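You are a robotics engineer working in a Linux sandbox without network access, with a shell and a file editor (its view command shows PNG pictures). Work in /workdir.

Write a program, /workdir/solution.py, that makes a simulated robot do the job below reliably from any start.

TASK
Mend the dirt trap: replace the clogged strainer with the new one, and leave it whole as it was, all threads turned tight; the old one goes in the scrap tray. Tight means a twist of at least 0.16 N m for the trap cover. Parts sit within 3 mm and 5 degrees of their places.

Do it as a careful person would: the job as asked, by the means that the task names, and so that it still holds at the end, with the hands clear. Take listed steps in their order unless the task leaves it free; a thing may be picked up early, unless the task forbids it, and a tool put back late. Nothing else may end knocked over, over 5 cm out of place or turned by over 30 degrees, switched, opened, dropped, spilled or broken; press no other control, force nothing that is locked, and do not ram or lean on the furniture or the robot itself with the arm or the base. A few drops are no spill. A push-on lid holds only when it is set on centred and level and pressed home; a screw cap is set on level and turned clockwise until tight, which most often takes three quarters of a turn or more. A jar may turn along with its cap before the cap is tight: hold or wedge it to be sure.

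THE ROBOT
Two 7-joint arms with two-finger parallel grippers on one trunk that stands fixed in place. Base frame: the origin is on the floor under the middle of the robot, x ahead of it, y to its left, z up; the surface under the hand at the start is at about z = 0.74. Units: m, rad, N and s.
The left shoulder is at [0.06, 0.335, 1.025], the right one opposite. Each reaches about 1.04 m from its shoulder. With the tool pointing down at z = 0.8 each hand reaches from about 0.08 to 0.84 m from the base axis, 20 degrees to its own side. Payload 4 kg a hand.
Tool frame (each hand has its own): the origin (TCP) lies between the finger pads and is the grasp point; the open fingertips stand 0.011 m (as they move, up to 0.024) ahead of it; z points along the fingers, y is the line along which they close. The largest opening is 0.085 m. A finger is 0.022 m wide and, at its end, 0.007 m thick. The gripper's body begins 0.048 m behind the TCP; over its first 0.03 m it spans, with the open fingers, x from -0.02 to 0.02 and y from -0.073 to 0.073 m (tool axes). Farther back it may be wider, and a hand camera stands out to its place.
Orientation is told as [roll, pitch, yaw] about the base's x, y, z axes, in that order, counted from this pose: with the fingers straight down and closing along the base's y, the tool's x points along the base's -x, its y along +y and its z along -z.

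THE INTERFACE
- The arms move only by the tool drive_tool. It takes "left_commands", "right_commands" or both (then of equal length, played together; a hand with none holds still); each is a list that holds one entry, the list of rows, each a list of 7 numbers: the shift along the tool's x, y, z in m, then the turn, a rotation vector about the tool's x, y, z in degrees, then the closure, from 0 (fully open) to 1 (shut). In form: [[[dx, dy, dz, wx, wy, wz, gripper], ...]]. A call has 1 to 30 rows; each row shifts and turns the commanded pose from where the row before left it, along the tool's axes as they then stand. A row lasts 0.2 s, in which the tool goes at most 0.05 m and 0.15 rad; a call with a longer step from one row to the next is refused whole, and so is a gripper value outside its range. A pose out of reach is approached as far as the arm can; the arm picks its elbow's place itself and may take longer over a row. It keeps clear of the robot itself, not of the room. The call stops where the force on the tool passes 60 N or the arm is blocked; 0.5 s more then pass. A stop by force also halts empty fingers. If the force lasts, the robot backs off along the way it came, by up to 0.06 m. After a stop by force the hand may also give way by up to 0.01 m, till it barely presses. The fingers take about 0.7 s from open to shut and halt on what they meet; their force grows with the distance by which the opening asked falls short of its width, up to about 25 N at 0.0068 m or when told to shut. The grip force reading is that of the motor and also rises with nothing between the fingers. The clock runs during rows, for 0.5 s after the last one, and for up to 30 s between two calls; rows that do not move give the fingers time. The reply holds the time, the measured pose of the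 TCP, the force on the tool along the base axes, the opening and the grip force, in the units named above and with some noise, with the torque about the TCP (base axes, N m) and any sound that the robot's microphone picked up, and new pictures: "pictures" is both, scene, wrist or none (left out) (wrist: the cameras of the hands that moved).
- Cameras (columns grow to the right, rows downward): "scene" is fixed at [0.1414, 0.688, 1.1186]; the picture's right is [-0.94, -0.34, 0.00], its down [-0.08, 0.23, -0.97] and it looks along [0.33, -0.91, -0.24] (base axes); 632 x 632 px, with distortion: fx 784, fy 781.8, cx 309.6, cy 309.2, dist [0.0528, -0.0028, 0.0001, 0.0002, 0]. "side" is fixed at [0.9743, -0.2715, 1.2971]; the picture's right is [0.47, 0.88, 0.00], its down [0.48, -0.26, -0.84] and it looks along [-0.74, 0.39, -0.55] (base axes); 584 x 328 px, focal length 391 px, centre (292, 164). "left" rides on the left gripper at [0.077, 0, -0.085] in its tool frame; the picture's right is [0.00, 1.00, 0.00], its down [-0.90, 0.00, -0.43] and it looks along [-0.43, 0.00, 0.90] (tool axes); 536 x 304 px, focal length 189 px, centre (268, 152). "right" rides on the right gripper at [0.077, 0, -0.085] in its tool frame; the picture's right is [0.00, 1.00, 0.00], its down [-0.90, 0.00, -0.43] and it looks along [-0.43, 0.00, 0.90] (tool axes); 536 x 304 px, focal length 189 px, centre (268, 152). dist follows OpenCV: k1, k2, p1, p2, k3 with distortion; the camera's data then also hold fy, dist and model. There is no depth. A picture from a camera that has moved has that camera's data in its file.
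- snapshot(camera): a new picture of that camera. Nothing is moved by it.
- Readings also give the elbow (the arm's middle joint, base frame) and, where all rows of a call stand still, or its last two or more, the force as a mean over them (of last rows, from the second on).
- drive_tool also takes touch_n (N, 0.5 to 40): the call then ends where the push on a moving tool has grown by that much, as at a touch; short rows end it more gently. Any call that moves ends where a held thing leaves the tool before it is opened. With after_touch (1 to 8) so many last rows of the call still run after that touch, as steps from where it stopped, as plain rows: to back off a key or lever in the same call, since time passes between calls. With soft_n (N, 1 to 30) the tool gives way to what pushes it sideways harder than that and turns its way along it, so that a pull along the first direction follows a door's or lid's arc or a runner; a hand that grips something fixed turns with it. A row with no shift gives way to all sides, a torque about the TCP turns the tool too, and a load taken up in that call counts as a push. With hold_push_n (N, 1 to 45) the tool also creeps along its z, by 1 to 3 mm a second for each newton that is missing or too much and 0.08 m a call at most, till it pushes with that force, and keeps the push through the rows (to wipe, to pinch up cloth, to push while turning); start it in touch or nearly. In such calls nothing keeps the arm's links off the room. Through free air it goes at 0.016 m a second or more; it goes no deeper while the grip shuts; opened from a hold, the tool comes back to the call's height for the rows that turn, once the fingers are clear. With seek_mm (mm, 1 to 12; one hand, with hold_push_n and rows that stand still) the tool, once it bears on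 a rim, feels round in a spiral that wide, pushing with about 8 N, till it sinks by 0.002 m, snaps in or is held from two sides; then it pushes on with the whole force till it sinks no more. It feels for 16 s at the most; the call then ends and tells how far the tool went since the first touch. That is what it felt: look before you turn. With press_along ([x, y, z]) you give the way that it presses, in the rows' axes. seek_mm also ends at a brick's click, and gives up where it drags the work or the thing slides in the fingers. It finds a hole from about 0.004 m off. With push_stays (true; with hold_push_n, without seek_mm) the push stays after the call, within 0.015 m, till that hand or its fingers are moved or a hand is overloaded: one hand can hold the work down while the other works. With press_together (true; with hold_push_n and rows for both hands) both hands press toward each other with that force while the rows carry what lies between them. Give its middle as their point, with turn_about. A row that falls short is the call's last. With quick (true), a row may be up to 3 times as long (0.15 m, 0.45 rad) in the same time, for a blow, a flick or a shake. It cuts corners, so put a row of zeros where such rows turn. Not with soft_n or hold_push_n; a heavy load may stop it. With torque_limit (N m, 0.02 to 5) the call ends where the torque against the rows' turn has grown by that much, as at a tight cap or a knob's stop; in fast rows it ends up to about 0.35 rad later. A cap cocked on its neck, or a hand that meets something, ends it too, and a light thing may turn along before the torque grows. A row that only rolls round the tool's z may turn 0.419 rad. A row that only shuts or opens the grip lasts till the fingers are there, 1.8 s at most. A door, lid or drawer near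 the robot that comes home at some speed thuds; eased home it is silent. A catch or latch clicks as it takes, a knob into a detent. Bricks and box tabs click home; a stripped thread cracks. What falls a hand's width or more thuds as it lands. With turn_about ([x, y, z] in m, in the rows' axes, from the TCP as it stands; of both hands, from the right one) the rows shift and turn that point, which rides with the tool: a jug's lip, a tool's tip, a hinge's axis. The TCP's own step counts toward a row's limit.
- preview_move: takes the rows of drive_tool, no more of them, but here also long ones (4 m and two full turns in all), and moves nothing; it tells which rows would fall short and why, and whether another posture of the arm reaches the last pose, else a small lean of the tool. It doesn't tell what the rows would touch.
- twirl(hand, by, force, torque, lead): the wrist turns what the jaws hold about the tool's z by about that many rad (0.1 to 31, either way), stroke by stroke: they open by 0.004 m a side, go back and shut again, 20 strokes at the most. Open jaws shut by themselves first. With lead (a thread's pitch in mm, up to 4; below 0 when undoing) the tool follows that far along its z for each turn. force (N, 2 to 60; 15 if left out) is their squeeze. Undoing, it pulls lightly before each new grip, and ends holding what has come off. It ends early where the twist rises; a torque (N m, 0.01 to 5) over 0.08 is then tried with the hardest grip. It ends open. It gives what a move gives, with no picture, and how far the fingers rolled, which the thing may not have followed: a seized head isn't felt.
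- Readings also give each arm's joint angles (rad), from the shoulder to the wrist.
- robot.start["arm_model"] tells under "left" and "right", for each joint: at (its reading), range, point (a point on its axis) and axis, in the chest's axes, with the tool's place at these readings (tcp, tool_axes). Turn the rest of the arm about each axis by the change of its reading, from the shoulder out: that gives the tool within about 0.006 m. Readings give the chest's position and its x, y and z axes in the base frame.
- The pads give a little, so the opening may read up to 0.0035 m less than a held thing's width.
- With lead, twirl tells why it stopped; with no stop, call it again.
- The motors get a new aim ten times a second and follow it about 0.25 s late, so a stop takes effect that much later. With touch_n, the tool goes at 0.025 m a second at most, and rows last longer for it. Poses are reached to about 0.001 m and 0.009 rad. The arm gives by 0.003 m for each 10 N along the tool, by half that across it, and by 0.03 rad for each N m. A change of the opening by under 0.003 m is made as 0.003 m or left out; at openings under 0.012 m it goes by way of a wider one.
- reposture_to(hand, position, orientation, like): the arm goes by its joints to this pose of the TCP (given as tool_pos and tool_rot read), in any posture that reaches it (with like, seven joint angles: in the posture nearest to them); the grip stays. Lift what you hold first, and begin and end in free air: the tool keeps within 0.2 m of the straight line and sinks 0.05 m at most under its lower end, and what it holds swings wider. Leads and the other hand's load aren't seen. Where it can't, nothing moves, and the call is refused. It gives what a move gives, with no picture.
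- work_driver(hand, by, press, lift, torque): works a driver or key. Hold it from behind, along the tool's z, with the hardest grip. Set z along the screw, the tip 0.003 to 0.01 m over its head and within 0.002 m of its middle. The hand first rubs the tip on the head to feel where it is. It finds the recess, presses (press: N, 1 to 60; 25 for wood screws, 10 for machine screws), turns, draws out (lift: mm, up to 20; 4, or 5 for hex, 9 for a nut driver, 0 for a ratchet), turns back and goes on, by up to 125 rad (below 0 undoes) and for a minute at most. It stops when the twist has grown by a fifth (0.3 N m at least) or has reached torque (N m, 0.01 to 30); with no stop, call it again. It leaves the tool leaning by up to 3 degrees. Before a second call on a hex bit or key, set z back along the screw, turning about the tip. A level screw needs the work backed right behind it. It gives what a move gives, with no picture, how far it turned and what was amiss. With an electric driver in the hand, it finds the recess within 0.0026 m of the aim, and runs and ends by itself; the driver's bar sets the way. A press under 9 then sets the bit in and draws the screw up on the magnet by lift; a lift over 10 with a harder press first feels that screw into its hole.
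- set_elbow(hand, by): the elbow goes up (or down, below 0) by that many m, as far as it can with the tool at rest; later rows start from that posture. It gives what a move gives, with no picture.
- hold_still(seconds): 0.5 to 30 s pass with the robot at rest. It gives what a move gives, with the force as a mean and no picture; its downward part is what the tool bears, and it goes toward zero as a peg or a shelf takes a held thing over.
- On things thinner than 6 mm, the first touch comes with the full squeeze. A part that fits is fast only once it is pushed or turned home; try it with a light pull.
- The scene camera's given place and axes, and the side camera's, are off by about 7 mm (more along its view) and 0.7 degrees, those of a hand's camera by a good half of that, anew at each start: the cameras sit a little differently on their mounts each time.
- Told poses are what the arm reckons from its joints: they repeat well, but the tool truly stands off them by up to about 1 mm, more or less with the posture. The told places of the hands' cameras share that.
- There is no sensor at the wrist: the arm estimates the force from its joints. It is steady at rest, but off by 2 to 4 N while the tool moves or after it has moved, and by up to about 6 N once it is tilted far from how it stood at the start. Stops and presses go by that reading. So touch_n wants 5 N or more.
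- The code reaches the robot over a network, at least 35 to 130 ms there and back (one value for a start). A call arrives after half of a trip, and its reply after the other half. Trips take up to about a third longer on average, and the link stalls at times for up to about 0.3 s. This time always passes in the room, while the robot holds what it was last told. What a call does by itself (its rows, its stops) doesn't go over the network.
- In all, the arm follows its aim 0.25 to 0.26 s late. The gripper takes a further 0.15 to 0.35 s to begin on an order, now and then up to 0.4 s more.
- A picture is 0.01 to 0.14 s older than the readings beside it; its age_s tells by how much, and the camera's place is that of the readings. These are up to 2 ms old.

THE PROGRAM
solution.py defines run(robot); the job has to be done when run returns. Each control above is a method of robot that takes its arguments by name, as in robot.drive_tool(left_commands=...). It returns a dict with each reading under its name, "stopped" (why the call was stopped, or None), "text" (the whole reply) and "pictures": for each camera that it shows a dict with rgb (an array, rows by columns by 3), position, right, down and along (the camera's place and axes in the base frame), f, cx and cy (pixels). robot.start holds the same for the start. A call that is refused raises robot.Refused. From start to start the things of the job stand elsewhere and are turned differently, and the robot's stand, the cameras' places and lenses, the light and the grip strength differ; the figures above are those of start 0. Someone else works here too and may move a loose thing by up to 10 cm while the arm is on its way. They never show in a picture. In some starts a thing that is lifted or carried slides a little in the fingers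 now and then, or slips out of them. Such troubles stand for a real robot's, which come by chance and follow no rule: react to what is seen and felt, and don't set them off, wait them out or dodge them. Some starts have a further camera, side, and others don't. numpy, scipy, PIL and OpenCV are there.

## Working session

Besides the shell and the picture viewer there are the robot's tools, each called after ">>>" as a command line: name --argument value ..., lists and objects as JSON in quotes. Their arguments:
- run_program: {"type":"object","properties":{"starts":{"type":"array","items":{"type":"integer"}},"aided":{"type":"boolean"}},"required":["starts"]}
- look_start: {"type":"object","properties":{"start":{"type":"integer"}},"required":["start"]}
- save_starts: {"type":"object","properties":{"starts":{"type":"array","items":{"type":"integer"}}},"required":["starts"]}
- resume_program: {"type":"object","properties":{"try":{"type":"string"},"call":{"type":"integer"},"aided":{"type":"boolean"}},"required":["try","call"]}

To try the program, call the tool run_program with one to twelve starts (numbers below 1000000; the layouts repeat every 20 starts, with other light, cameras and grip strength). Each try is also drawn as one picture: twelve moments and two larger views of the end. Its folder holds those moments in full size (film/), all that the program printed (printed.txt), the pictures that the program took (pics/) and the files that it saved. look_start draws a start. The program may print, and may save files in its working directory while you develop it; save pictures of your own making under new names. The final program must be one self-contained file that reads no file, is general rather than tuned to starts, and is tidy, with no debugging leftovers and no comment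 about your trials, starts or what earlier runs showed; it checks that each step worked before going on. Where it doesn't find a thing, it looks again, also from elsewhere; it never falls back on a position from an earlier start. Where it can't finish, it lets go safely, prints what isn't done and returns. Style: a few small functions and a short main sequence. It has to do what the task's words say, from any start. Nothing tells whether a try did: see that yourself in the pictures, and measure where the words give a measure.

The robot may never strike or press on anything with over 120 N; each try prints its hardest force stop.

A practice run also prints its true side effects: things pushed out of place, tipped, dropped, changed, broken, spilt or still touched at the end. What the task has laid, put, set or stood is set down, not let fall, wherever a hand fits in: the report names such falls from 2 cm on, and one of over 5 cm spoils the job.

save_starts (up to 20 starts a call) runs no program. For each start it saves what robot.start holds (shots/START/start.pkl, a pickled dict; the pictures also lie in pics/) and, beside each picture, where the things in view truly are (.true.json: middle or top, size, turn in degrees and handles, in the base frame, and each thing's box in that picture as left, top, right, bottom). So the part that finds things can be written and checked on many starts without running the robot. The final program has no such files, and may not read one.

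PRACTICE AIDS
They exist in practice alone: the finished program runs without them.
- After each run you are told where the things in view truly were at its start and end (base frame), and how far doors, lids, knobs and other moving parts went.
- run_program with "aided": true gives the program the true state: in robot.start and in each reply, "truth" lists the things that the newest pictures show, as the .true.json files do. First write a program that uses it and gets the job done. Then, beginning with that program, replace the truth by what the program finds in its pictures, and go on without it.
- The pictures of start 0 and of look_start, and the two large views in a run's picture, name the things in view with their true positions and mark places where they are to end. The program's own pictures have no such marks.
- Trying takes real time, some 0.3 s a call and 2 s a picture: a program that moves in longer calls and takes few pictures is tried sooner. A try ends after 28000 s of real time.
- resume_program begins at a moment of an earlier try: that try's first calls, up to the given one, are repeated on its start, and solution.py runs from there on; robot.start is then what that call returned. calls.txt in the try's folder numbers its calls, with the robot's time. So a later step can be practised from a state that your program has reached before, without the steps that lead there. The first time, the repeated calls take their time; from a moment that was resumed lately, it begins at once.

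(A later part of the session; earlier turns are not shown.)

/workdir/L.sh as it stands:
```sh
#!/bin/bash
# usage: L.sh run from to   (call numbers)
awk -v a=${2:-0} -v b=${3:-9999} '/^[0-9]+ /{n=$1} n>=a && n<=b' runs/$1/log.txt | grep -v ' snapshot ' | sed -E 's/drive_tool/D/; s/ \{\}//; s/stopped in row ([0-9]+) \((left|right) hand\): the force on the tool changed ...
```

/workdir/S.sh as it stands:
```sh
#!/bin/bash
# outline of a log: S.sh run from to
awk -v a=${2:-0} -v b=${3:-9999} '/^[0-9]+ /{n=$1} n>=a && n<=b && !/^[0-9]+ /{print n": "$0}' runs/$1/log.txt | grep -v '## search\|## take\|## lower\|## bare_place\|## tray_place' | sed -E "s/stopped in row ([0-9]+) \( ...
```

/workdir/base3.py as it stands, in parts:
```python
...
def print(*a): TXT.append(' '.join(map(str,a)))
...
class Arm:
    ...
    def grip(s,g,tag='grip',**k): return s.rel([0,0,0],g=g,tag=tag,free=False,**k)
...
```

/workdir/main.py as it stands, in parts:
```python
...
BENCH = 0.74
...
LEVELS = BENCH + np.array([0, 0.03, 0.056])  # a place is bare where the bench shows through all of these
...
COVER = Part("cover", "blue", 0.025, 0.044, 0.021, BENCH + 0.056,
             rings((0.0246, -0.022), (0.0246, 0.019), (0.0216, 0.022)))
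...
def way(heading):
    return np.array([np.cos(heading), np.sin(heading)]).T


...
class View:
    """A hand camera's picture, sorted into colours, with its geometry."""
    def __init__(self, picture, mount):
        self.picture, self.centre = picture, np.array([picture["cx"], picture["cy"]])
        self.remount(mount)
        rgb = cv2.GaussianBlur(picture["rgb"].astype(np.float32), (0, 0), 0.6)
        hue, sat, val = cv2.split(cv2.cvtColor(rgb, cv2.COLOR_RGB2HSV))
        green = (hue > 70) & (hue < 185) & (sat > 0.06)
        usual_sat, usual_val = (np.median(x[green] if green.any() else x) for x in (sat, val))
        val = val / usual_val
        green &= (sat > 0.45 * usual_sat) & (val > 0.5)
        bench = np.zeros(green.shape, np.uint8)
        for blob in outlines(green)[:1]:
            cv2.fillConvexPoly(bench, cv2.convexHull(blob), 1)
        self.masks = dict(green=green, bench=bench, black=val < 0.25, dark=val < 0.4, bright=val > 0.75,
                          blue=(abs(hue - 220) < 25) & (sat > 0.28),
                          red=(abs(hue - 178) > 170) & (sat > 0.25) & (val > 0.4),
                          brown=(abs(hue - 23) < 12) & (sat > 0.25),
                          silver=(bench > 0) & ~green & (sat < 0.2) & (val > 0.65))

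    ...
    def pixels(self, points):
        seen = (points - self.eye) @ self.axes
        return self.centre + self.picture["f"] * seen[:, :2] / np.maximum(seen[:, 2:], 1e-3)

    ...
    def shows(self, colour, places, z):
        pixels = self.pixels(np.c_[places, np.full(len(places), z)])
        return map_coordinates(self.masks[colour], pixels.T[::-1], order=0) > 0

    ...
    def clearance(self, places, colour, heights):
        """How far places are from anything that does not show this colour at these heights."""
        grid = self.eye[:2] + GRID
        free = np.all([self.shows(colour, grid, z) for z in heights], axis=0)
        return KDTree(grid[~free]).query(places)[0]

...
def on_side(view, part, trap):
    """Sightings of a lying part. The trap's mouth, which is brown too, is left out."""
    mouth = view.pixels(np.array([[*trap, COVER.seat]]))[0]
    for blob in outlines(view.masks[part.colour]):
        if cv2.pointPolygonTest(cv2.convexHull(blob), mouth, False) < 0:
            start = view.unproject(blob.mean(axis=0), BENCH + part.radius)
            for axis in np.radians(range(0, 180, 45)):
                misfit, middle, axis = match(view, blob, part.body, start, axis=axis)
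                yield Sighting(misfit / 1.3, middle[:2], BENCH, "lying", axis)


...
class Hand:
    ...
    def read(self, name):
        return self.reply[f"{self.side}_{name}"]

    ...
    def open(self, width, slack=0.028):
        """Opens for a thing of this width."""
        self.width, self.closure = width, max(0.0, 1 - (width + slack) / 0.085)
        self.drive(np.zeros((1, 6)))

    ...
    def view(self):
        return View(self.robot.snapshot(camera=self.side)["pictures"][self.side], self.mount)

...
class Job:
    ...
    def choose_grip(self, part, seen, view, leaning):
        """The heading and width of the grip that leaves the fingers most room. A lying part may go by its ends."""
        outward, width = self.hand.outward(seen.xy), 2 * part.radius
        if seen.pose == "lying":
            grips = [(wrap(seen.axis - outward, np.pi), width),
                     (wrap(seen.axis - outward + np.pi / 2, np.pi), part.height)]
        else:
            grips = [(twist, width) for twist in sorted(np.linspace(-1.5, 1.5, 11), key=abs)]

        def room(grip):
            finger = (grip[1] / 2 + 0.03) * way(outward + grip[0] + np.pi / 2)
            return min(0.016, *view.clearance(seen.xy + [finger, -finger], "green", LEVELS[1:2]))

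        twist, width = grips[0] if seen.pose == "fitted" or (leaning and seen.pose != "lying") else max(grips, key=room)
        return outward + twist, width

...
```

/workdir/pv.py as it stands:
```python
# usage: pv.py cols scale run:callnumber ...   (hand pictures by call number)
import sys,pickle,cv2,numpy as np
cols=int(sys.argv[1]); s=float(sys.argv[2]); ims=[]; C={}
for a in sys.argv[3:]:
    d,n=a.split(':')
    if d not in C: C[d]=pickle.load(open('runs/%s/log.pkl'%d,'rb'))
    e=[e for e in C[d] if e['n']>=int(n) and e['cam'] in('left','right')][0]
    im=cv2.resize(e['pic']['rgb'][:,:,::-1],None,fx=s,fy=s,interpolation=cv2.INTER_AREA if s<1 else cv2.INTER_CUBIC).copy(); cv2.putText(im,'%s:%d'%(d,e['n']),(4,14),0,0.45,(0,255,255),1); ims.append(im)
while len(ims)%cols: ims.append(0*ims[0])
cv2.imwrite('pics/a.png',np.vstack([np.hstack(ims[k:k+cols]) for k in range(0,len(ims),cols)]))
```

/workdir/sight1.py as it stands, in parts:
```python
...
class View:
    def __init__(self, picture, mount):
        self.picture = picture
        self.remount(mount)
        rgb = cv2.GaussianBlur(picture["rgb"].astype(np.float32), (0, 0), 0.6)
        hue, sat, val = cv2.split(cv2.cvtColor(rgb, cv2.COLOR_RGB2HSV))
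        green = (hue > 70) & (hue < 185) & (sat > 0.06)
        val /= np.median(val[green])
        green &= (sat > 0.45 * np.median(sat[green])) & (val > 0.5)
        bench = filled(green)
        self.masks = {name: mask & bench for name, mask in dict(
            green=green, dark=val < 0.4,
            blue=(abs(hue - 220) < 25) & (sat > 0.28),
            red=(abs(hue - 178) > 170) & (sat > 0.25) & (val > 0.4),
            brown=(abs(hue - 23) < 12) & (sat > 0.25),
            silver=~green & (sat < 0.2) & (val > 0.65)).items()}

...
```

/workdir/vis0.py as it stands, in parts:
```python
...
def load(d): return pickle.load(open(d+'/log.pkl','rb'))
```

```bash
cd /workdir && python pv.py 3 0.9 023_start19:96 023_start19:115 023_start19:120 023_start19:136 023_start19:140 023_start19:156 && ./L.sh 023_start19 120 156 200
```

```text
## shift ['clogged strainer', '.', [0.4077, 0.1388], 0.744]
121  D t184.9 l [0.4378, 0.1205, 0.9709] [-0.001, -0.002, 2.627] F[-1.1, 0.0, 1.1] q[1.2, 0.5, 1.0, 1.7, -0.4, 1.2, 0.5] w0.0591/0.1
## take ['clogged strainer', '.', '.', [0.4077, 0.1388]]
123  D t185.9 l [0.4374, 0.1203, 0.9708] [-0.001, 0.0, 2.627] F[-0.8, -0.2, 1.1] q[1.2, 0.5, 1.0, 1.7, -0.4, 1.2, 0.4] w0.0591/0.0
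124  D t188.2 l [0.4672, 0.1023, 0.8732] [-0.002, 0.004, -2.545] F[0.5, 1.0, 1.4] q[1.2, 0.8, 1.2, 1.7, -0.8, 1.2, -0.4] w0.0591/0.0
125  D {'touch_n': 10} t191.6 l [0.4665, 0.102, 0.806] [-0.002, 0.004, -2.547] F[0.5, 1.3, 1.8] q[1.1, 0.9, 1.1, 1.8, -0.9, 1.0, -0.3] w0.0591/0.1
126  D t192.5 l [0.4665, 0.1019, 0.8062] [0.0, 0.004, -2.547] F[0.4, 1.0, 1.9] q[1.1, 0.9, 1.1, 1.8, -0.9, 1.0, -0.3] w0.0591/0.0
127  D {'touch_n': 10} t194.8 l [0.4667, 0.1026, 0.7697] [-0.002, 0.004, -2.547] F[-0.6, -0.2, 1.4] q[1.1, 1.0, 1.0, 1.8, -1.0, 1.0, -0.3] w0.0591/0.1
128  D t200.4 l [0.4667, 0.1026, 0.7702] [-0.005, 0.004, -2.546] F[-0.6, 0.0, 2.0] q[1.1, 1.0, 1.0, 1.8, -1.0, 1.0, -0.3] w0.032/23.9
129  D t202.1 l [0.467, 0.103, 0.8499] [0.0, 0.003, -2.546] F[-0.1, 0.9, -0.2] q[1.2, 0.8, 1.1, 1.8, -0.8, 1.1, -0.4] w0.032/23.6
130  D t203.8 l [0.4077, 0.1385, 0.8725] [0.0, 0.003, -2.546] F[0.9, 0.3, 0.2] q[1.3, 0.7, 1.2, 2.0, -0.8, 1.0, -0.3] w0.032/24.1
## lower [0.7632]
131  D {'touch_n': 8} t208.1 l [0.4087, 0.1387, 0.7861] [0.0, 0.003, -2.546] F[0.0, 0.5, 0.7] q[1.2, 0.8, 1.0, 2.0, -1.0, 0.9, -0.2] w0.032/23.7
132  D {'touch_n': 6} t211.1 l [0.408, 0.1391, 0.7701] [-0.007, 0.003, -2.545] F[-0.3, -0.2, 2.1] q[1.2, 0.9, 1.0, 2.0, -1.0, 0.9, -0.1] w0.032/23.8
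      TOUCH row 11
133  D t212.6 l [0.4081, 0.1392, 0.7701] [0.001, 0.002, -2.545] F[0.1, -0.5, 1.4] q[1.2, 0.9, 1.0, 2.0, -1.0, 0.8, -0.1] w0.0581/0.1
134  D t214.6 l [0.4073, 0.1395, 0.873] [0.003, 0.002, -2.545] F[0.5, 0.8, 1.7] q[1.3, 0.7, 1.2, 2.0, -0.8, 1.0, -0.3] w0.0581/0.1
## search ['clogged strainer']
135  D t216.9 l [0.4076, 0.1396, 0.8728] [0.003, 0.002, 2.625] F[1.1, 0.1, 2.0] q[1.1, 0.6, 0.9, 2.0, -0.6, 0.9, 0.6] w0.0581/0.0
      SEE clogged strainer (0.65, [0.4091, 0.1391], 0.74, 'lying', 0.59) | true ([0.409, 0.138, 0.754], 0.736, 90)
## tray_place [[0.4202, 0.0109]]
137  D t219.0 l [0.4197, 0.0104, 0.9708] [0.002, -0.005, 2.41] F[0.8, 0.7, 0.6] q[1.3, 0.6, 0.9, 1.5, -0.5, 1.3, 0.4] w0.0581/0.0
## tray_place [[0.333, 0.1581]]
139  D t221.2 l [0.3332, 0.1592, 0.9706] [0.005, 0.005, 2.564] F[0.0, -0.9, 1.8] q[1.5, 0.2, 1.1, 2.0, -0.2, 1.0, 0.3] w0.0581/0.1
## shift ['clogged strainer', '.', [0.356, 0.1799], 0.744]
141  D t222.5 l [0.3832, 0.1599, 0.9707] [0.002, 0.002, 2.644] F[-0.6, 0.6, 1.2] q[1.3, 0.3, 1.1, 1.9, -0.3, 1.1, 0.4] w0.0581/0.2
## take ['clogged strainer', '.', '.', [0.356, 0.1799]]
143  D t224.1 l [0.3831, 0.1603, 0.9706] [0.002, 0.0, 2.644] F[-0.1, 0.9, 1.4] q[1.3, 0.3, 1.1, 1.9, -0.3, 1.1, 0.4] w0.0842/0.1
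144  D t225.7 l [0.4089, 0.1393, 0.8725] [-0.001, 0.0, 2.161] F[0.6, 0.6, 1.5] q[1.1, 0.5, 0.8, 2.0, -0.5, 0.9, 1.0] w0.0842/0.0
145  D {'touch_n': 10} t229.2 l [0.4096, 0.1396, 0.8051] [0.0, 0.002, 2.162] F[0.9, 1.2, 2.4] q[1.0, 0.6, 0.7, 2.0, -0.6, 0.7, 1.1] w0.0842/0.1
146  D t230.1 l [0.4095, 0.1395, 0.8054] [0.0, 0.002, 2.162] F[1.0, 1.0, 2.3] q[1.0, 0.6, 0.7, 2.0, -0.6, 0.7, 1.1] w0.0842/0.1
147  D {'touch_n': 10} t232.3 l [0.4092, 0.1392, 0.7705] [0.0, 0.0, 2.162] F[0.3, 1.2, 1.4] q[0.9, 0.7, 0.6, 2.0, -0.7, 0.6, 1.1] w0.0842/0.0
148  D t234.3 l [0.4091, 0.1391, 0.7707] [0.0, 0.002, 2.162] F[0.4, 0.8, 1.5] q[0.9, 0.7, 0.6, 2.0, -0.7, 0.6, 1.1] w0.0561/23.3
149  D t235.8 l [0.4091, 0.1392, 0.8499] [-0.002, 0.002, 2.162] F[0.6, 1.2, 0.6] q[1.0, 0.6, 0.8, 2.0, -0.5, 0.8, 1.0] w0.0561/24.0
150  D t237.4 l [0.3556, 0.1795, 0.8734] [-0.002, 0.002, 2.162] F[0.4, -0.6, 0.6] q[1.1, 0.4, 0.8, 2.2, -0.4, 0.8, 1.0] w0.0561/23.9
## lower [0.7637]
151  D {'touch_n': 8} t241.7 l [0.3561, 0.1796, 0.7869] [-0.002, 0.002, 2.162] F[0.0, 0.0, 1.3] q[0.9, 0.6, 0.6, 2.2, -0.7, 0.5, 1.2] w0.0561/23.6
152  D {'touch_n': 6} t244.1 l [0.3563, 0.18, 0.7746] [-0.002, 0.002, 2.162] F[0.8, -0.4, 1.7] q[0.9, 0.6, 0.6, 2.2, -0.8, 0.5, 1.3] w0.0561/23.8
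      TOUCH row 9
153  D t245.3 l [0.3563, 0.18, 0.7746] [-0.002, 0.002, 2.162] F[0.4, -0.4, 1.7] q[0.9, 0.6, 0.6, 2.2, -0.8, 0.5, 1.3] w0.0845/0.0
154  D t247.4 l [0.3555, 0.1803, 0.8736] [-0.002, 0.003, 2.162] F[1.0, 2.4, 0.4] q[1.1, 0.4, 0.8, 2.2, -0.4, 0.8, 1.0] w0.0845/0.0
## search ['clogged strainer']
155  D t248.8 l [0.3559, 0.1792, 0.8729] [-0.004, -0.003, 2.663] F[-0.3, 0.5, 1.7] q[1.2, 0.4, 1.0, 2.2, -0.5, 0.8, 0.6] w0.0845/0.0
      SEE clogged strainer (0.34, [0.3561, 0.1806], 0.74, 'lying', 0.59) | true ([0.357, 0.179, 0.758], 0.74, 90)
## bring ['new strainer', 'trap']
## search ['new strainer']
```

View /workdir/pics/a.png

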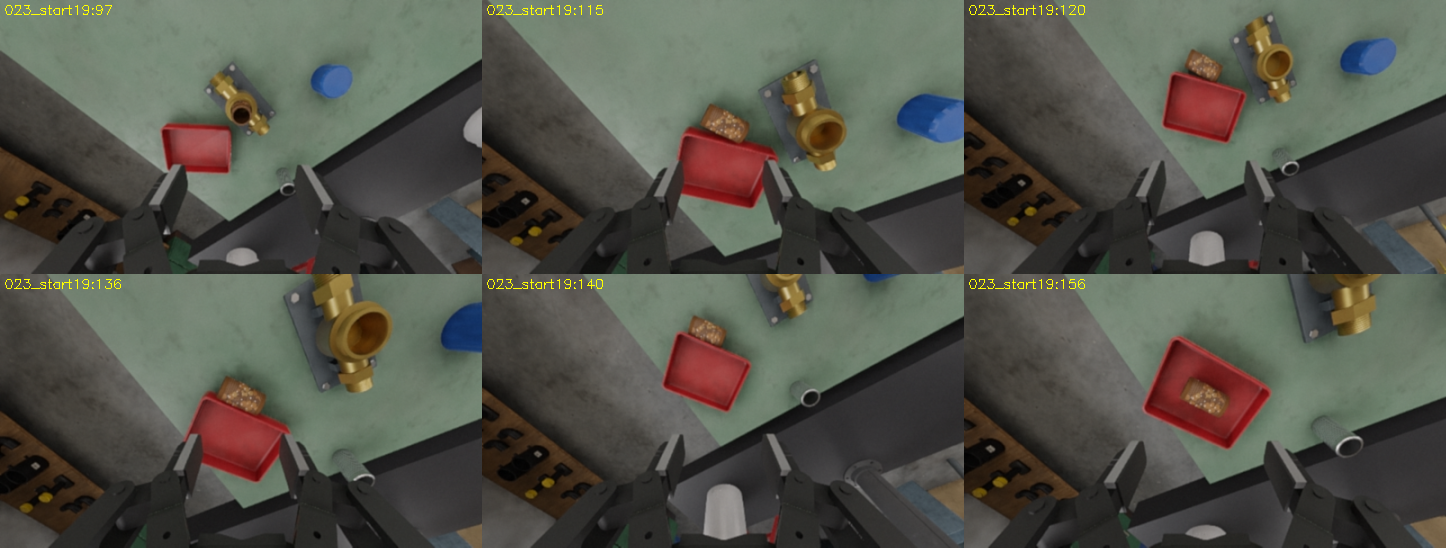

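```bash
cd /workdir && ./S.sh 023_start14 404 480 170 | head -30; ./L.sh 023_start14 448 466 200 | head -30; python pv.py 3 0.9 023_start14:446 023_start14:450 023_start14:466 023_start19:179 023_start19:184 023_start19:190
```

```text
404: ## bring ['cover', 'trap']
406: SEE cover (0.23, [0.747, -0.1392], 0.74, 'lying', 1.63) | true ([0.747, -0.141, 0.765], 0.733, 90)
406: ## tip ['cover', '.']
408: ## shift ['cover', [0.6543, -0.1717], 0.74, 0.2056]
417: stopped in row 3 (right hand): the held thing left the tool; the commanded pose is now the measured one
417: >>> Trying again: the cover is not in the fingers.
421: SEE cover (0.16, [0.7593, -0.1644], 0.74, 'lying', 1.06) | true ([0.759, -0.166, 0.765], 0.73, 90)
423: SEE cover (0.16, [0.7593, -0.1641], 0.74, 'lying', 1.05) | true ([0.759, -0.166, 0.765], 0.73, 90)
423: ## tip ['cover', '.']
425: ## shift ['cover', [0.6612, -0.1872], 0.74, 0.7644]
435: >>> Trying again: the cover is not in the fingers.
439: SEE cover (0.38, [0.7634, -0.0538], 0.74, 'lying', 1.96) | true ([0.763, -0.059, 0.765], 0.735, 90)
441: SEE cover (0.41, [0.765, -0.0558], 0.74, 'lying', 0.41) | true ([0.763, -0.059, 0.765], 0.735, 90)
442: >>> DROP #442 cov from r0.241 z0.809 -> went 0.122, r0.244 z0.765 tilt 90; seen lying
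442: ## tip ['cover', '.']
444: ## shift ['cover', [0.6198, -0.1483], 0.74, 1.4857]
452: >>> Trying again: the cover is not in the fingers.
457: SEE cover (0.43, [0.766, -0.0549], 0.74, 'lying', 0.39) | true ([0.765, -0.058, 0.765], 0.736, 90)
457: ## tip ['cover', '.']
459: ## shift ['cover', [0.6162, -0.147], 0.74, 1.5068]
467: >>> Trying again: the cover is not in the fingers.
472: SEE cover (0.45, [0.7656, -0.0514], 0.74, 'lying', 0.37) | true ([0.764, -0.054, 0.765], 0.735, 90)
472: ## tip ['cover', '.']
474: ## shift ['cover', [0.6154, -0.147], 0.74, 1.5319]
448  D t667.2 r [0.7633, -0.0573, 0.8727] [-0.231, 0.007, 1.979] F[-1.2, 1.4, 1.0] q[0.6, 1.2, 1.0, 0.7, -0.9, 1.3, -1.2] w0.0725/0.0
449  D {'touch_n': 10} t669.8 r [0.7625, -0.0559, 0.8253] [-0.231, 0.005, 1.981] F[-1.1, 1.3, 2.8] q[0.6, 1.2, 1.0, 0.7, -1.0, 1.2, -1.2] w0.0725/0.0
450  D t670.6 r [0.7626, -0.0563, 0.8254] [-0.231, 0.007, 1.979] F[-1.1, 1.2, 2.8] q[0.6, 1.2, 1.0, 0.7, -1.0, 1.2, -1.2] w0.0725/0.1
451  D {'touch_n': 10} t673.2 r [0.7627, -0.0565, 0.7762] [-0.229, 0.007, 1.979] F[0.2, 1.2, 1.9] q[0.6, 1.3, 0.9, 0.8, -1.0, 1.2, -1.2] w0.0725/0.1
452  D t675.0 r [0.7631, -0.0573, 0.776] [-0.229, 0.006, 1.979] F[-0.6, 1.6, 2.3] q[0.6, 1.3, 0.9, 0.8, -1.0, 1.2, -1.2] w0.0496/43.8
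>>> Trying again: the cover is not in the fingers.
453  D {'touch_n': 6} t676.7 r [0.7639, -0.0567, 0.7753] [-0.229, 0.006, 1.981] F[-0.8, 1.1, 1.9] q[0.6, 1.3, 0.9, 0.8, -1.0, 1.2, -1.2] w0.0496/43.5
      TOUCH row 5
454  D t677.9 r [0.7632, -0.0573, 0.7746] [-0.229, 0.006, 1.979] F[-0.2, 1.0, 2.0] q[0.6, 1.3, 0.9, 0.8, -1.0, 1.2, -1.2] w0.0725/0.1
455  D t679.9 r [0.7627, -0.0574, 0.8731] [-0.229, 0.006, 1.979] F[-0.7, 1.1, 0.1] q[0.6, 1.2, 0.9, 0.7, -0.9, 1.3, -1.2] w0.0725/0.0
## search ['cover']
456  D t683.5 r [0.7623, -0.0561, 0.8731] [0.002, 0.231, -2.759] F[-1.0, 1.7, 2.1] q[0.6, 1.1, 0.8, 0.7, -0.8, 1.3, 0.3] w0.0725/0.0
      SEE cover (0.43, [0.766, -0.0549], 0.74, 'lying', 0.39) | true ([0.765, -0.058, 0.765], 0.736, 90)
## tip ['cover', '.']
## bare_place [[0.766, -0.0549], '.']
458  D t685.0 r [0.764, -0.0564, 0.9701] [0.005, 0.228, -2.763] F[0.2, 0.3, 0.0] q[0.5, 1.1, 0.8, 0.3, -0.8, 1.6, 0.1] w0.0725/0.0
## shift ['cover', '.', [0.6162, -0.147], 0.74, 1.5068]
460  D t686.5 r [0.6912, -0.1007, 0.9714] [-0.002, 0.003, -2.791] F[-1.1, 2.6, 1.2] q[0.5, 1.1, 0.8, 0.5, -0.7, 1.7, 0.2] w0.0725/0.0
## take ['cover', '.', '.', [0.6162, -0.147]]
462  D t687.6 r [0.6904, -0.1007, 0.9712] [-0.002, 0.002, -2.791] F[-0.7, 0.5, 1.2] q[0.5, 1.1, 0.8, 0.5, -0.7, 1.7, 0.2] w0.0784/0.2
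463  D t689.2 r [0.7639, -0.0563, 0.8721] [0.003, 0.23, -2.756] F[-2.2, 2.3, 0.8] q[0.6, 1.1, 0.8, 0.6, -0.8, 1.3, 0.3] w0.0784/0.0
464  D {'touch_n': 10} t691.8 r [0.7633, -0.0559, 0.8253] [0.002, 0.234, -2.754] F[-1.6, 2.1, 3.1] q[0.6, 1.2, 0.8, 0.7, -0.8, 1.2, 0.3] w0.0784/0.1
465  D t692.6 r [0.7632, -0.056, 0.8254] [0.004, 0.232, -2.754] F[-1.3, 1.5, 2.9] q[0.6, 1.2, 0.8, 0.7, -0.8, 1.2, 0.3] w0.0784/0.0
466  D {'touch_n': 10} t695.2 r [0.7638, -0.0557, 0.7759] [0.002, 0.232, -2.754] F[-0.9, 2.0, 0.5] q[0.6, 1.2, 0.8, 0.8, -0.8, 1.1, 0.3] w0.0784/0.0
```

View /workdir/pics/a.png

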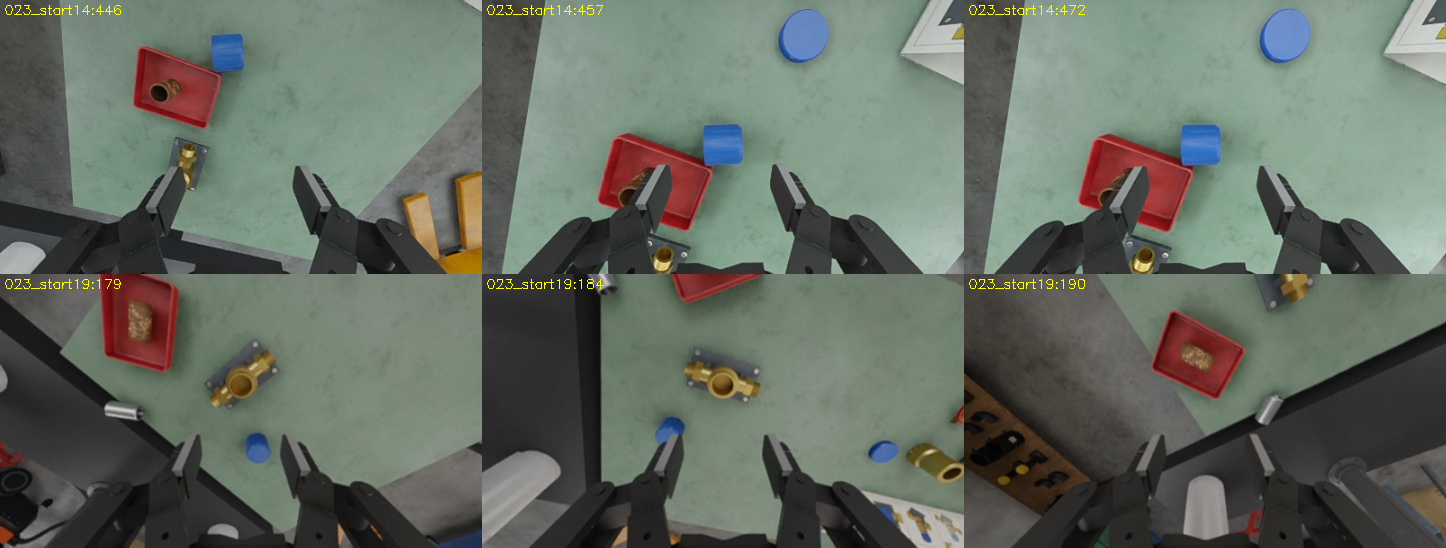

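```bash
cd /workdir && cat t7.py | head -60; cat > t9.py <<'E'
import pickle,sys,numpy as np,cv2
from main import *
def mount_of(run):
    return np.zeros(6)
L=pickle.load(open('runs/023_start14/log.pkl','rb'))
trap=np.array([0.52,-0.0382])
ims=[]
for n in (406,421,439,441,446,457,472):
    e=[e for e in L if e['n']>=n and e['cam']=='right'][0]
    v=View(e['pic'],np.zeros(6))
    s=[x for x in on_side(v,COVER,trap) if x.misfit<3]
    print(e['n'],[(round(x.misfit,2),round(x.axis,2)) for x in s], e['truth']['trap cover'])
    c=v.pixels(np.array([e['truth']['trap cover']['centre']]))[0].astype(int)
    im=e['pic']['rgb'][c[1]-40:c[1]+40,c[0]-40:c[0]+40,::-1]
    ims.append(cv2.resize(im,None,fx=2.5,fy=2.5,interpolation=cv2.INTER_CUBIC))
cv2.imwrite('pics/a.png',np.hstack([i for i in ims if i.shape==ims[0].shape]))
E
python t9.py
```

```text
import pickle
from main import *
np.set_printoptions(linewidth=250,suppress=True,precision=2)
O=pickle.load(open('t6.pkl','rb'))
F={}
for o in O:
    v=View(o['pic'],o['mount']); s=o['s']; top=s.foot+0.056
    f={'%s %.4f'%(c,r):v.share(c,s.xy,top,r) for c in('brown','bright','silver','dark') for r in(0.013,0.0138)}
    f['ground']=v.share("bench", s.xy, BENCH, 0.03) + v.share("red", s.xy, BENCH, 0.03)
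    f['body brown']=np.mean([v.share('brown',s.xy,top-dz,0.013) for dz in (0,0.005,0.01)])
    o['f']=f
for k in O[0]['f']:
    print(k)
    for kind in('clo','new','none'):
        print('    ',kind,np.percentile([o['f'][k] for o in O if o['kind']==kind and o['f']['ground']>0.4],[0,1,5,25,50,75,95,99,100]))
for o in O:
    if o['kind']=='none' and o['f']['ground']>0.4: print(o['d'],o['k'],o['s'].xy,round(o['dist'],2),{k:round(float(x),2) for k,x in o['f'].items()})
406 [(np.float64(0.57), np.float64(0.09)), (np.float64(0.57), np.float64(0.09)), (np.float64(0.24), np.float64(1.64)), (np.float64(0.24), np.float64(1.64))] {'name': 'trap cover', 'centre': [0.747, -0.141, 0.765], 'size': [0.05, 0.05, 0.044], 'yaw': -177.0, 'tilt': 90, 'foot_top_z': [0.733, 0.798]}
421 [(np.float64(0.59), np.float64(-0.47)), (np.float64(0.15), np.float64(1.06)), (np.float64(0.15), np.float64(1.06)), (np.float64(0.75), np.float64(2.65))] {'name': 'trap cover', 'centre': [0.759, -0.166, 0.765], 'size': [0.05, 0.05, 0.044], 'yaw': 150.0, 'tilt': 90, 'foot_top_z': [0.73, 0.8]}
439 [(np.float64(1.22), np.float64(0.39)), (np.float64(1.23), np.float64(0.44)), (np.float64(0.35), np.float64(1.96)), (np.float64(0.35), np.float64(1.96))] {'name': 'trap cover', 'centre': [0.763, -0.059, 0.765], 'size': [0.05, 0.05, 0.044], 'yaw': 24.0, 'tilt': 90, 'foot_top_z': [0.735, 0.795]}
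441 [(np.float64(1.95), np.float64(-0.0)), (np.float64(1.99), np.float64(0.45)), (np.float64(1.97), np.float64(1.56)), (np.float64(2.13), np.float64(2.32)), (np.float64(0.42), np.float64(0.4)), (np.float64(0.42), np.float64(0.41)), (np.float64(0.48), np.float64(1.98)), (np.float64(0.48), np.float64(1.98))] {'name': 'trap cover', 'centre': [0.763, -0.059, 0.765], 'size': [0.05, 0.05, 0.044], 'yaw': 24.0, 'tilt': 90, 'foot_top_z': [0.735, 0.795]}
446 [(np.float64(0.7), np.float64(0.4)), (np.float64(0.7), np.float64(0.4)), (np.float64(0.44), np.float64(1.97)), (np.float64(0.44), np.float64(1.97))] {'name': 'trap cover', 'centre': [0.763, -0.059, 0.765], 'size': [0.05, 0.05, 0.044], 'yaw': 24.0, 'tilt': 90, 'foot_top_z': [0.735, 0.795]}
457 [(np.float64(1.96), np.float64(-0.0)), (np.float64(1.96), np.float64(0.45)), (np.float64(1.98), np.float64(1.56)), (np.float64(2.12), np.float64(2.31)), (np.float64(0.45), np.float64(0.39)), (np.float64(0.45), np.float64(0.39)), (np.float64(0.51), np.float64(1.97)), (np.float64(0.51), np.float64(1.97))] {'name': 'trap cover', 'centre': [0.765, -0.058, 0.765], 'size': [0.05, 0.05, 0.044], 'yaw': 24.0, 'tilt': 90, 'foot_top_z': [0.736, 0.794]}
472 [(np.float64(1.94), np.float64(-0.01)), (np.float64(2.0), np.float64(0.45)), (np.float64(1.96), np.float64(1.56)), (np.float64(2.12), np.float64(2.32)), (np.float64(0.46), np.float64(0.37)), (np.float64(0.46), np.float64(0.37)), (np.float64(0.49), np.float64(1.94)), (np.float64(0.49), np.float64(1.94))] {'name': 'trap cover', 'centre': [0.764, -0.054, 0.765], 'size': [0.05, 0.05, 0.044], 'yaw': 22.0, 'tilt': 90, 'foot_top_z': [0.735, 0.794]}
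```

View /workdir/pics/a.png

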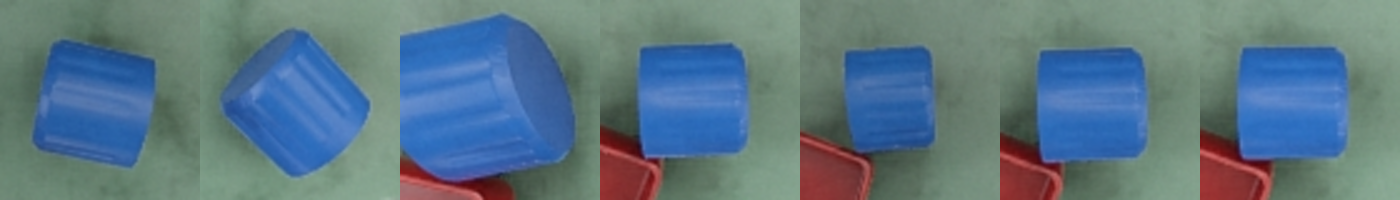

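```bash
cd /workdir && python - <<'E'
s=open('main.py').read()
s=s.replace("for axis in np.radians(range(0, 180, 45)):","for axis in np.radians(range(0, 360, 45)):")
s=s.replace("silver=(bench > 0) & ~green & (sat < 0.2) & (val > 0.65))","silver=~green & (sat < 0.2) & (val > 0.65))")
old=s[s.index("        def room(grip):"):s.index("        twist, width = grips[0] if")]
new='''        def room(grip):
            fingers = seen.xy + np.outer([1, -1], (grip[1] / 2 + 0.03) * way(outward + grip[0] + np.pi / 2))
            astride_tray_wall = view.shows("red", fingers, BENCH + 0.02).sum() == 1
            return not astride_tray_wall, min(0.016, *view.clearance(fingers, "green", LEVELS[1:2]))

'''
s=s.replace(old,new)
open('main.py','w').write(s)
E
python t9.py | cut -c1-330; cat t4.py; cat t5.py
```

```text
406 [(np.float64(0.57), np.float64(0.09)), (np.float64(0.57), np.float64(0.09)), (np.float64(0.24), np.float64(1.64)), (np.float64(0.24), np.float64(1.64)), (np.float64(0.7), np.float64(3.23)), (np.float64(0.7), np.float64(3.23)), (np.float64(0.48), np.float64(4.79)), (np.float64(0.47), np.float64(4.79))] {'name': 'trap cover', 
421 [(np.float64(0.59), np.float64(-0.47)), (np.float64(0.15), np.float64(1.06)), (np.float64(0.15), np.float64(1.06)), (np.float64(0.75), np.float64(2.65)), (np.float64(0.75), np.float64(2.66)), (np.float64(0.37), np.float64(4.2)), (np.float64(0.37), np.float64(4.2)), (np.float64(0.59), np.float64(5.81))] {'name': 'trap cover',
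439 [(np.float64(1.22), np.float64(0.39)), (np.float64(1.23), np.float64(0.44)), (np.float64(0.35), np.float64(1.96)), (np.float64(0.35), np.float64(1.96)), (np.float64(1.17), np.float64(3.6)), (np.float64(1.17), np.float64(3.6)), (np.float64(0.26), np.float64(5.1)), (np.float64(0.26), np.float64(5.1))] {'name': 'trap cover', 'c
441 [(np.float64(1.95), np.float64(-0.0)), (np.float64(1.99), np.float64(0.45)), (np.float64(1.97), np.float64(1.56)), (np.float64(2.13), np.float64(2.32)), (np.float64(1.98), np.float64(3.13)), (np.float64(2.02), np.float64(3.6)), (np.float64(1.99), np.float64(4.71)), (np.float64(2.1), np.float64(5.51)), (np.float64(0.42), np.f
446 [(np.float64(0.7), np.float64(0.4)), (np.float64(0.7), np.float64(0.4)), (np.float64(0.44), np.float64(1.97)), (np.float64(0.44), np.float64(1.97)), (np.float64(0.71), np.float64(3.54)), (np.float64(0.71), np.float64(3.54)), (np.float64(0.24), np.float64(5.11)), (np.float64(0.24), np.float64(5.11))] {'name': 'trap cover', 'c
457 [(np.float64(1.96), np.float64(-0.0)), (np.float64(1.96), np.float64(0.45)), (np.float64(1.98), np.float64(1.56)), (np.float64(2.12), np.float64(2.31)), (np.float64(1.99), np.float64(3.14)), (np.float64(1.99), np.float64(3.59)), (np.float64(2.0), np.float64(4.72)), (np.float64(2.08), np.float64(5.46)), (np.float64(0.45), np.
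472 [(np.float64(1.94), np.float64(-0.01)), (np.float64(2.0), np.float64(0.45)), (np.float64(1.96), np.float64(1.56)), (np.float64(2.12), np.float64(2.32)), (np.float64(1.97), np.float64(3.13)), (np.float64(2.02), np.float64(3.59)), (np.float64(1.98), np.float64(4.71)), (np.float64(2.08), np.float64(5.46)), (np.float64(0.46), np
import sys,glob,pickle,time,importlib
from main import *
import main,vis0
np.set_printoptions(linewidth=250,suppress=True)
NAMES={'cover':'trap cover','clogged strainer':'clogged strainer','new strainer':'new strainer'}
class Fake:
    def __init__(s,P): s.P=list(P); s.mount=np.zeros(6)
    def look(s,*a): return View(s.P.pop(0),s.mount)
def do(d):
    out=[]
    L=vis0.load(d); E=[e for e in L if e['tag']=='calib']
    tc=np.array(L[3]['truth']['trap cover']['centre'][:2])
    if len(E)>4: E=[E[i] for i in (0,1,5,6)]
    h=Fake(e['pic'] for e in E); trap=calibrate(h,tc) if E else tc
    for k,e in enumerate(L):
        if e['cam'] not in('left','right') or e['tag']=='start' or e.get('n')==0: continue
        v=View(e['pic'],h.mount)
        for part in (COVER,OLD,NEW):
            t0=time.time(); s=sight(v,part,trap); dt=time.time()-t0
            t=e['truth'].get(NAMES[part.name])
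            if t is None: t=dict(centre=[*tc,0.798],tilt=0,foot_top_z=[0.77,0])
            c=np.array(t['centre']); u=v.pixels(c[None]+[0,0,0.02])[0]
            lying=45<t['tilt']<135
            rest=min(abs(t['foot_top_z'][0]-z) for z in(0.738,0.744,part.seat,0.79))<0.0035 or (lying and abs(c[2]-part.radius-0.742)<0.004)
            pose='lying' if lying else 'fitted' if norm(c[:2]-tc)<0.005 else 'upturned' if t['tilt']>135 and part is COVER else 'standing'
            under=norm(np.array(e['state'][e['cam']+'_tool_pos'][:2])-c[:2])<0.012
            held=e['state'][e['cam']+'_grasp_force']>10
            covered=pose=='fitted' and part is not COVER and norm(np.array(e['truth']['trap cover']['centre'][:2])-tc)<0.01
            vis=rest and not covered and not(held and under) and (under or 40<u[0]<496 and 30<u[1]<165)
            out.append(dict(d=d,k=k,tag=e['tag'],part=part.name,vis=vis,under=under,rest=rest,pose=pose,u=u,dt=dt,z=e['state'][e['cam']+'_tool_pos'][2],
                s=s and (round(s.misfit,2),(s.xy-c[:2]-(trap-tc))*1e3,round((s.foot-t['foot_top_z'][0])*1e3,1),s.pose)))
    return out
if __name__=='__main__':
    from multiprocessing import Pool
    with Pool(2) as p: out=sum(p.map(do,sorted(sum((glob.glob('runs/%s_*'%a) for a in sys.argv[1:]),[]))),[])
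    pickle.dump(out,open('t4.pkl','wb'))
import pickle,numpy as np,sys
from numpy.linalg import norm
np.set_printoptions(linewidth=250,suppress=True,precision=2)
O=pickle.load(open('t4.pkl','rb'))
print('time',np.percentile([o['dt'] for o in O],[50,90,100]))
ok=lambda o:o['s'] and norm(o['s'][1])<8 and o['s'][3]==o['pose']
for part in('cover','clogged strainer','new strainer'):
  for pose in('fitted','standing','upturned','lying'):
   for under in (True,False):
    A=[o for o in O if o['part']==part and o['vis'] and o['pose']==pose and o['under']==under]
    G=[o for o in A if ok(o)]
    if not A: continue
    print(part,pose,'under' if under else 'aside',len(G),'of',len(A),'misfit',np.percentile([o['s'][0] for o in G] or [0],[50,90,100]),'err',np.percentile([norm(o['s'][1]) for o in G] or [0],[50,90,100]),'dz',np.percentile([o['s'][2] for o in G] or [0],[0,50,100]))
    for o in [o for o in A if not ok(o)][:8 if under else 3]: print('     miss',o['d'][5:],o['k'],o['tag'],o['z'],o['u'].round(),o['s'])
  for o in O:
    if o['part']==part and o['s'] and norm(o['s'][1])>25 and o['rest']: print('     FALSE',o['d'][5:],o['k'],o['tag'],o['s'])
```

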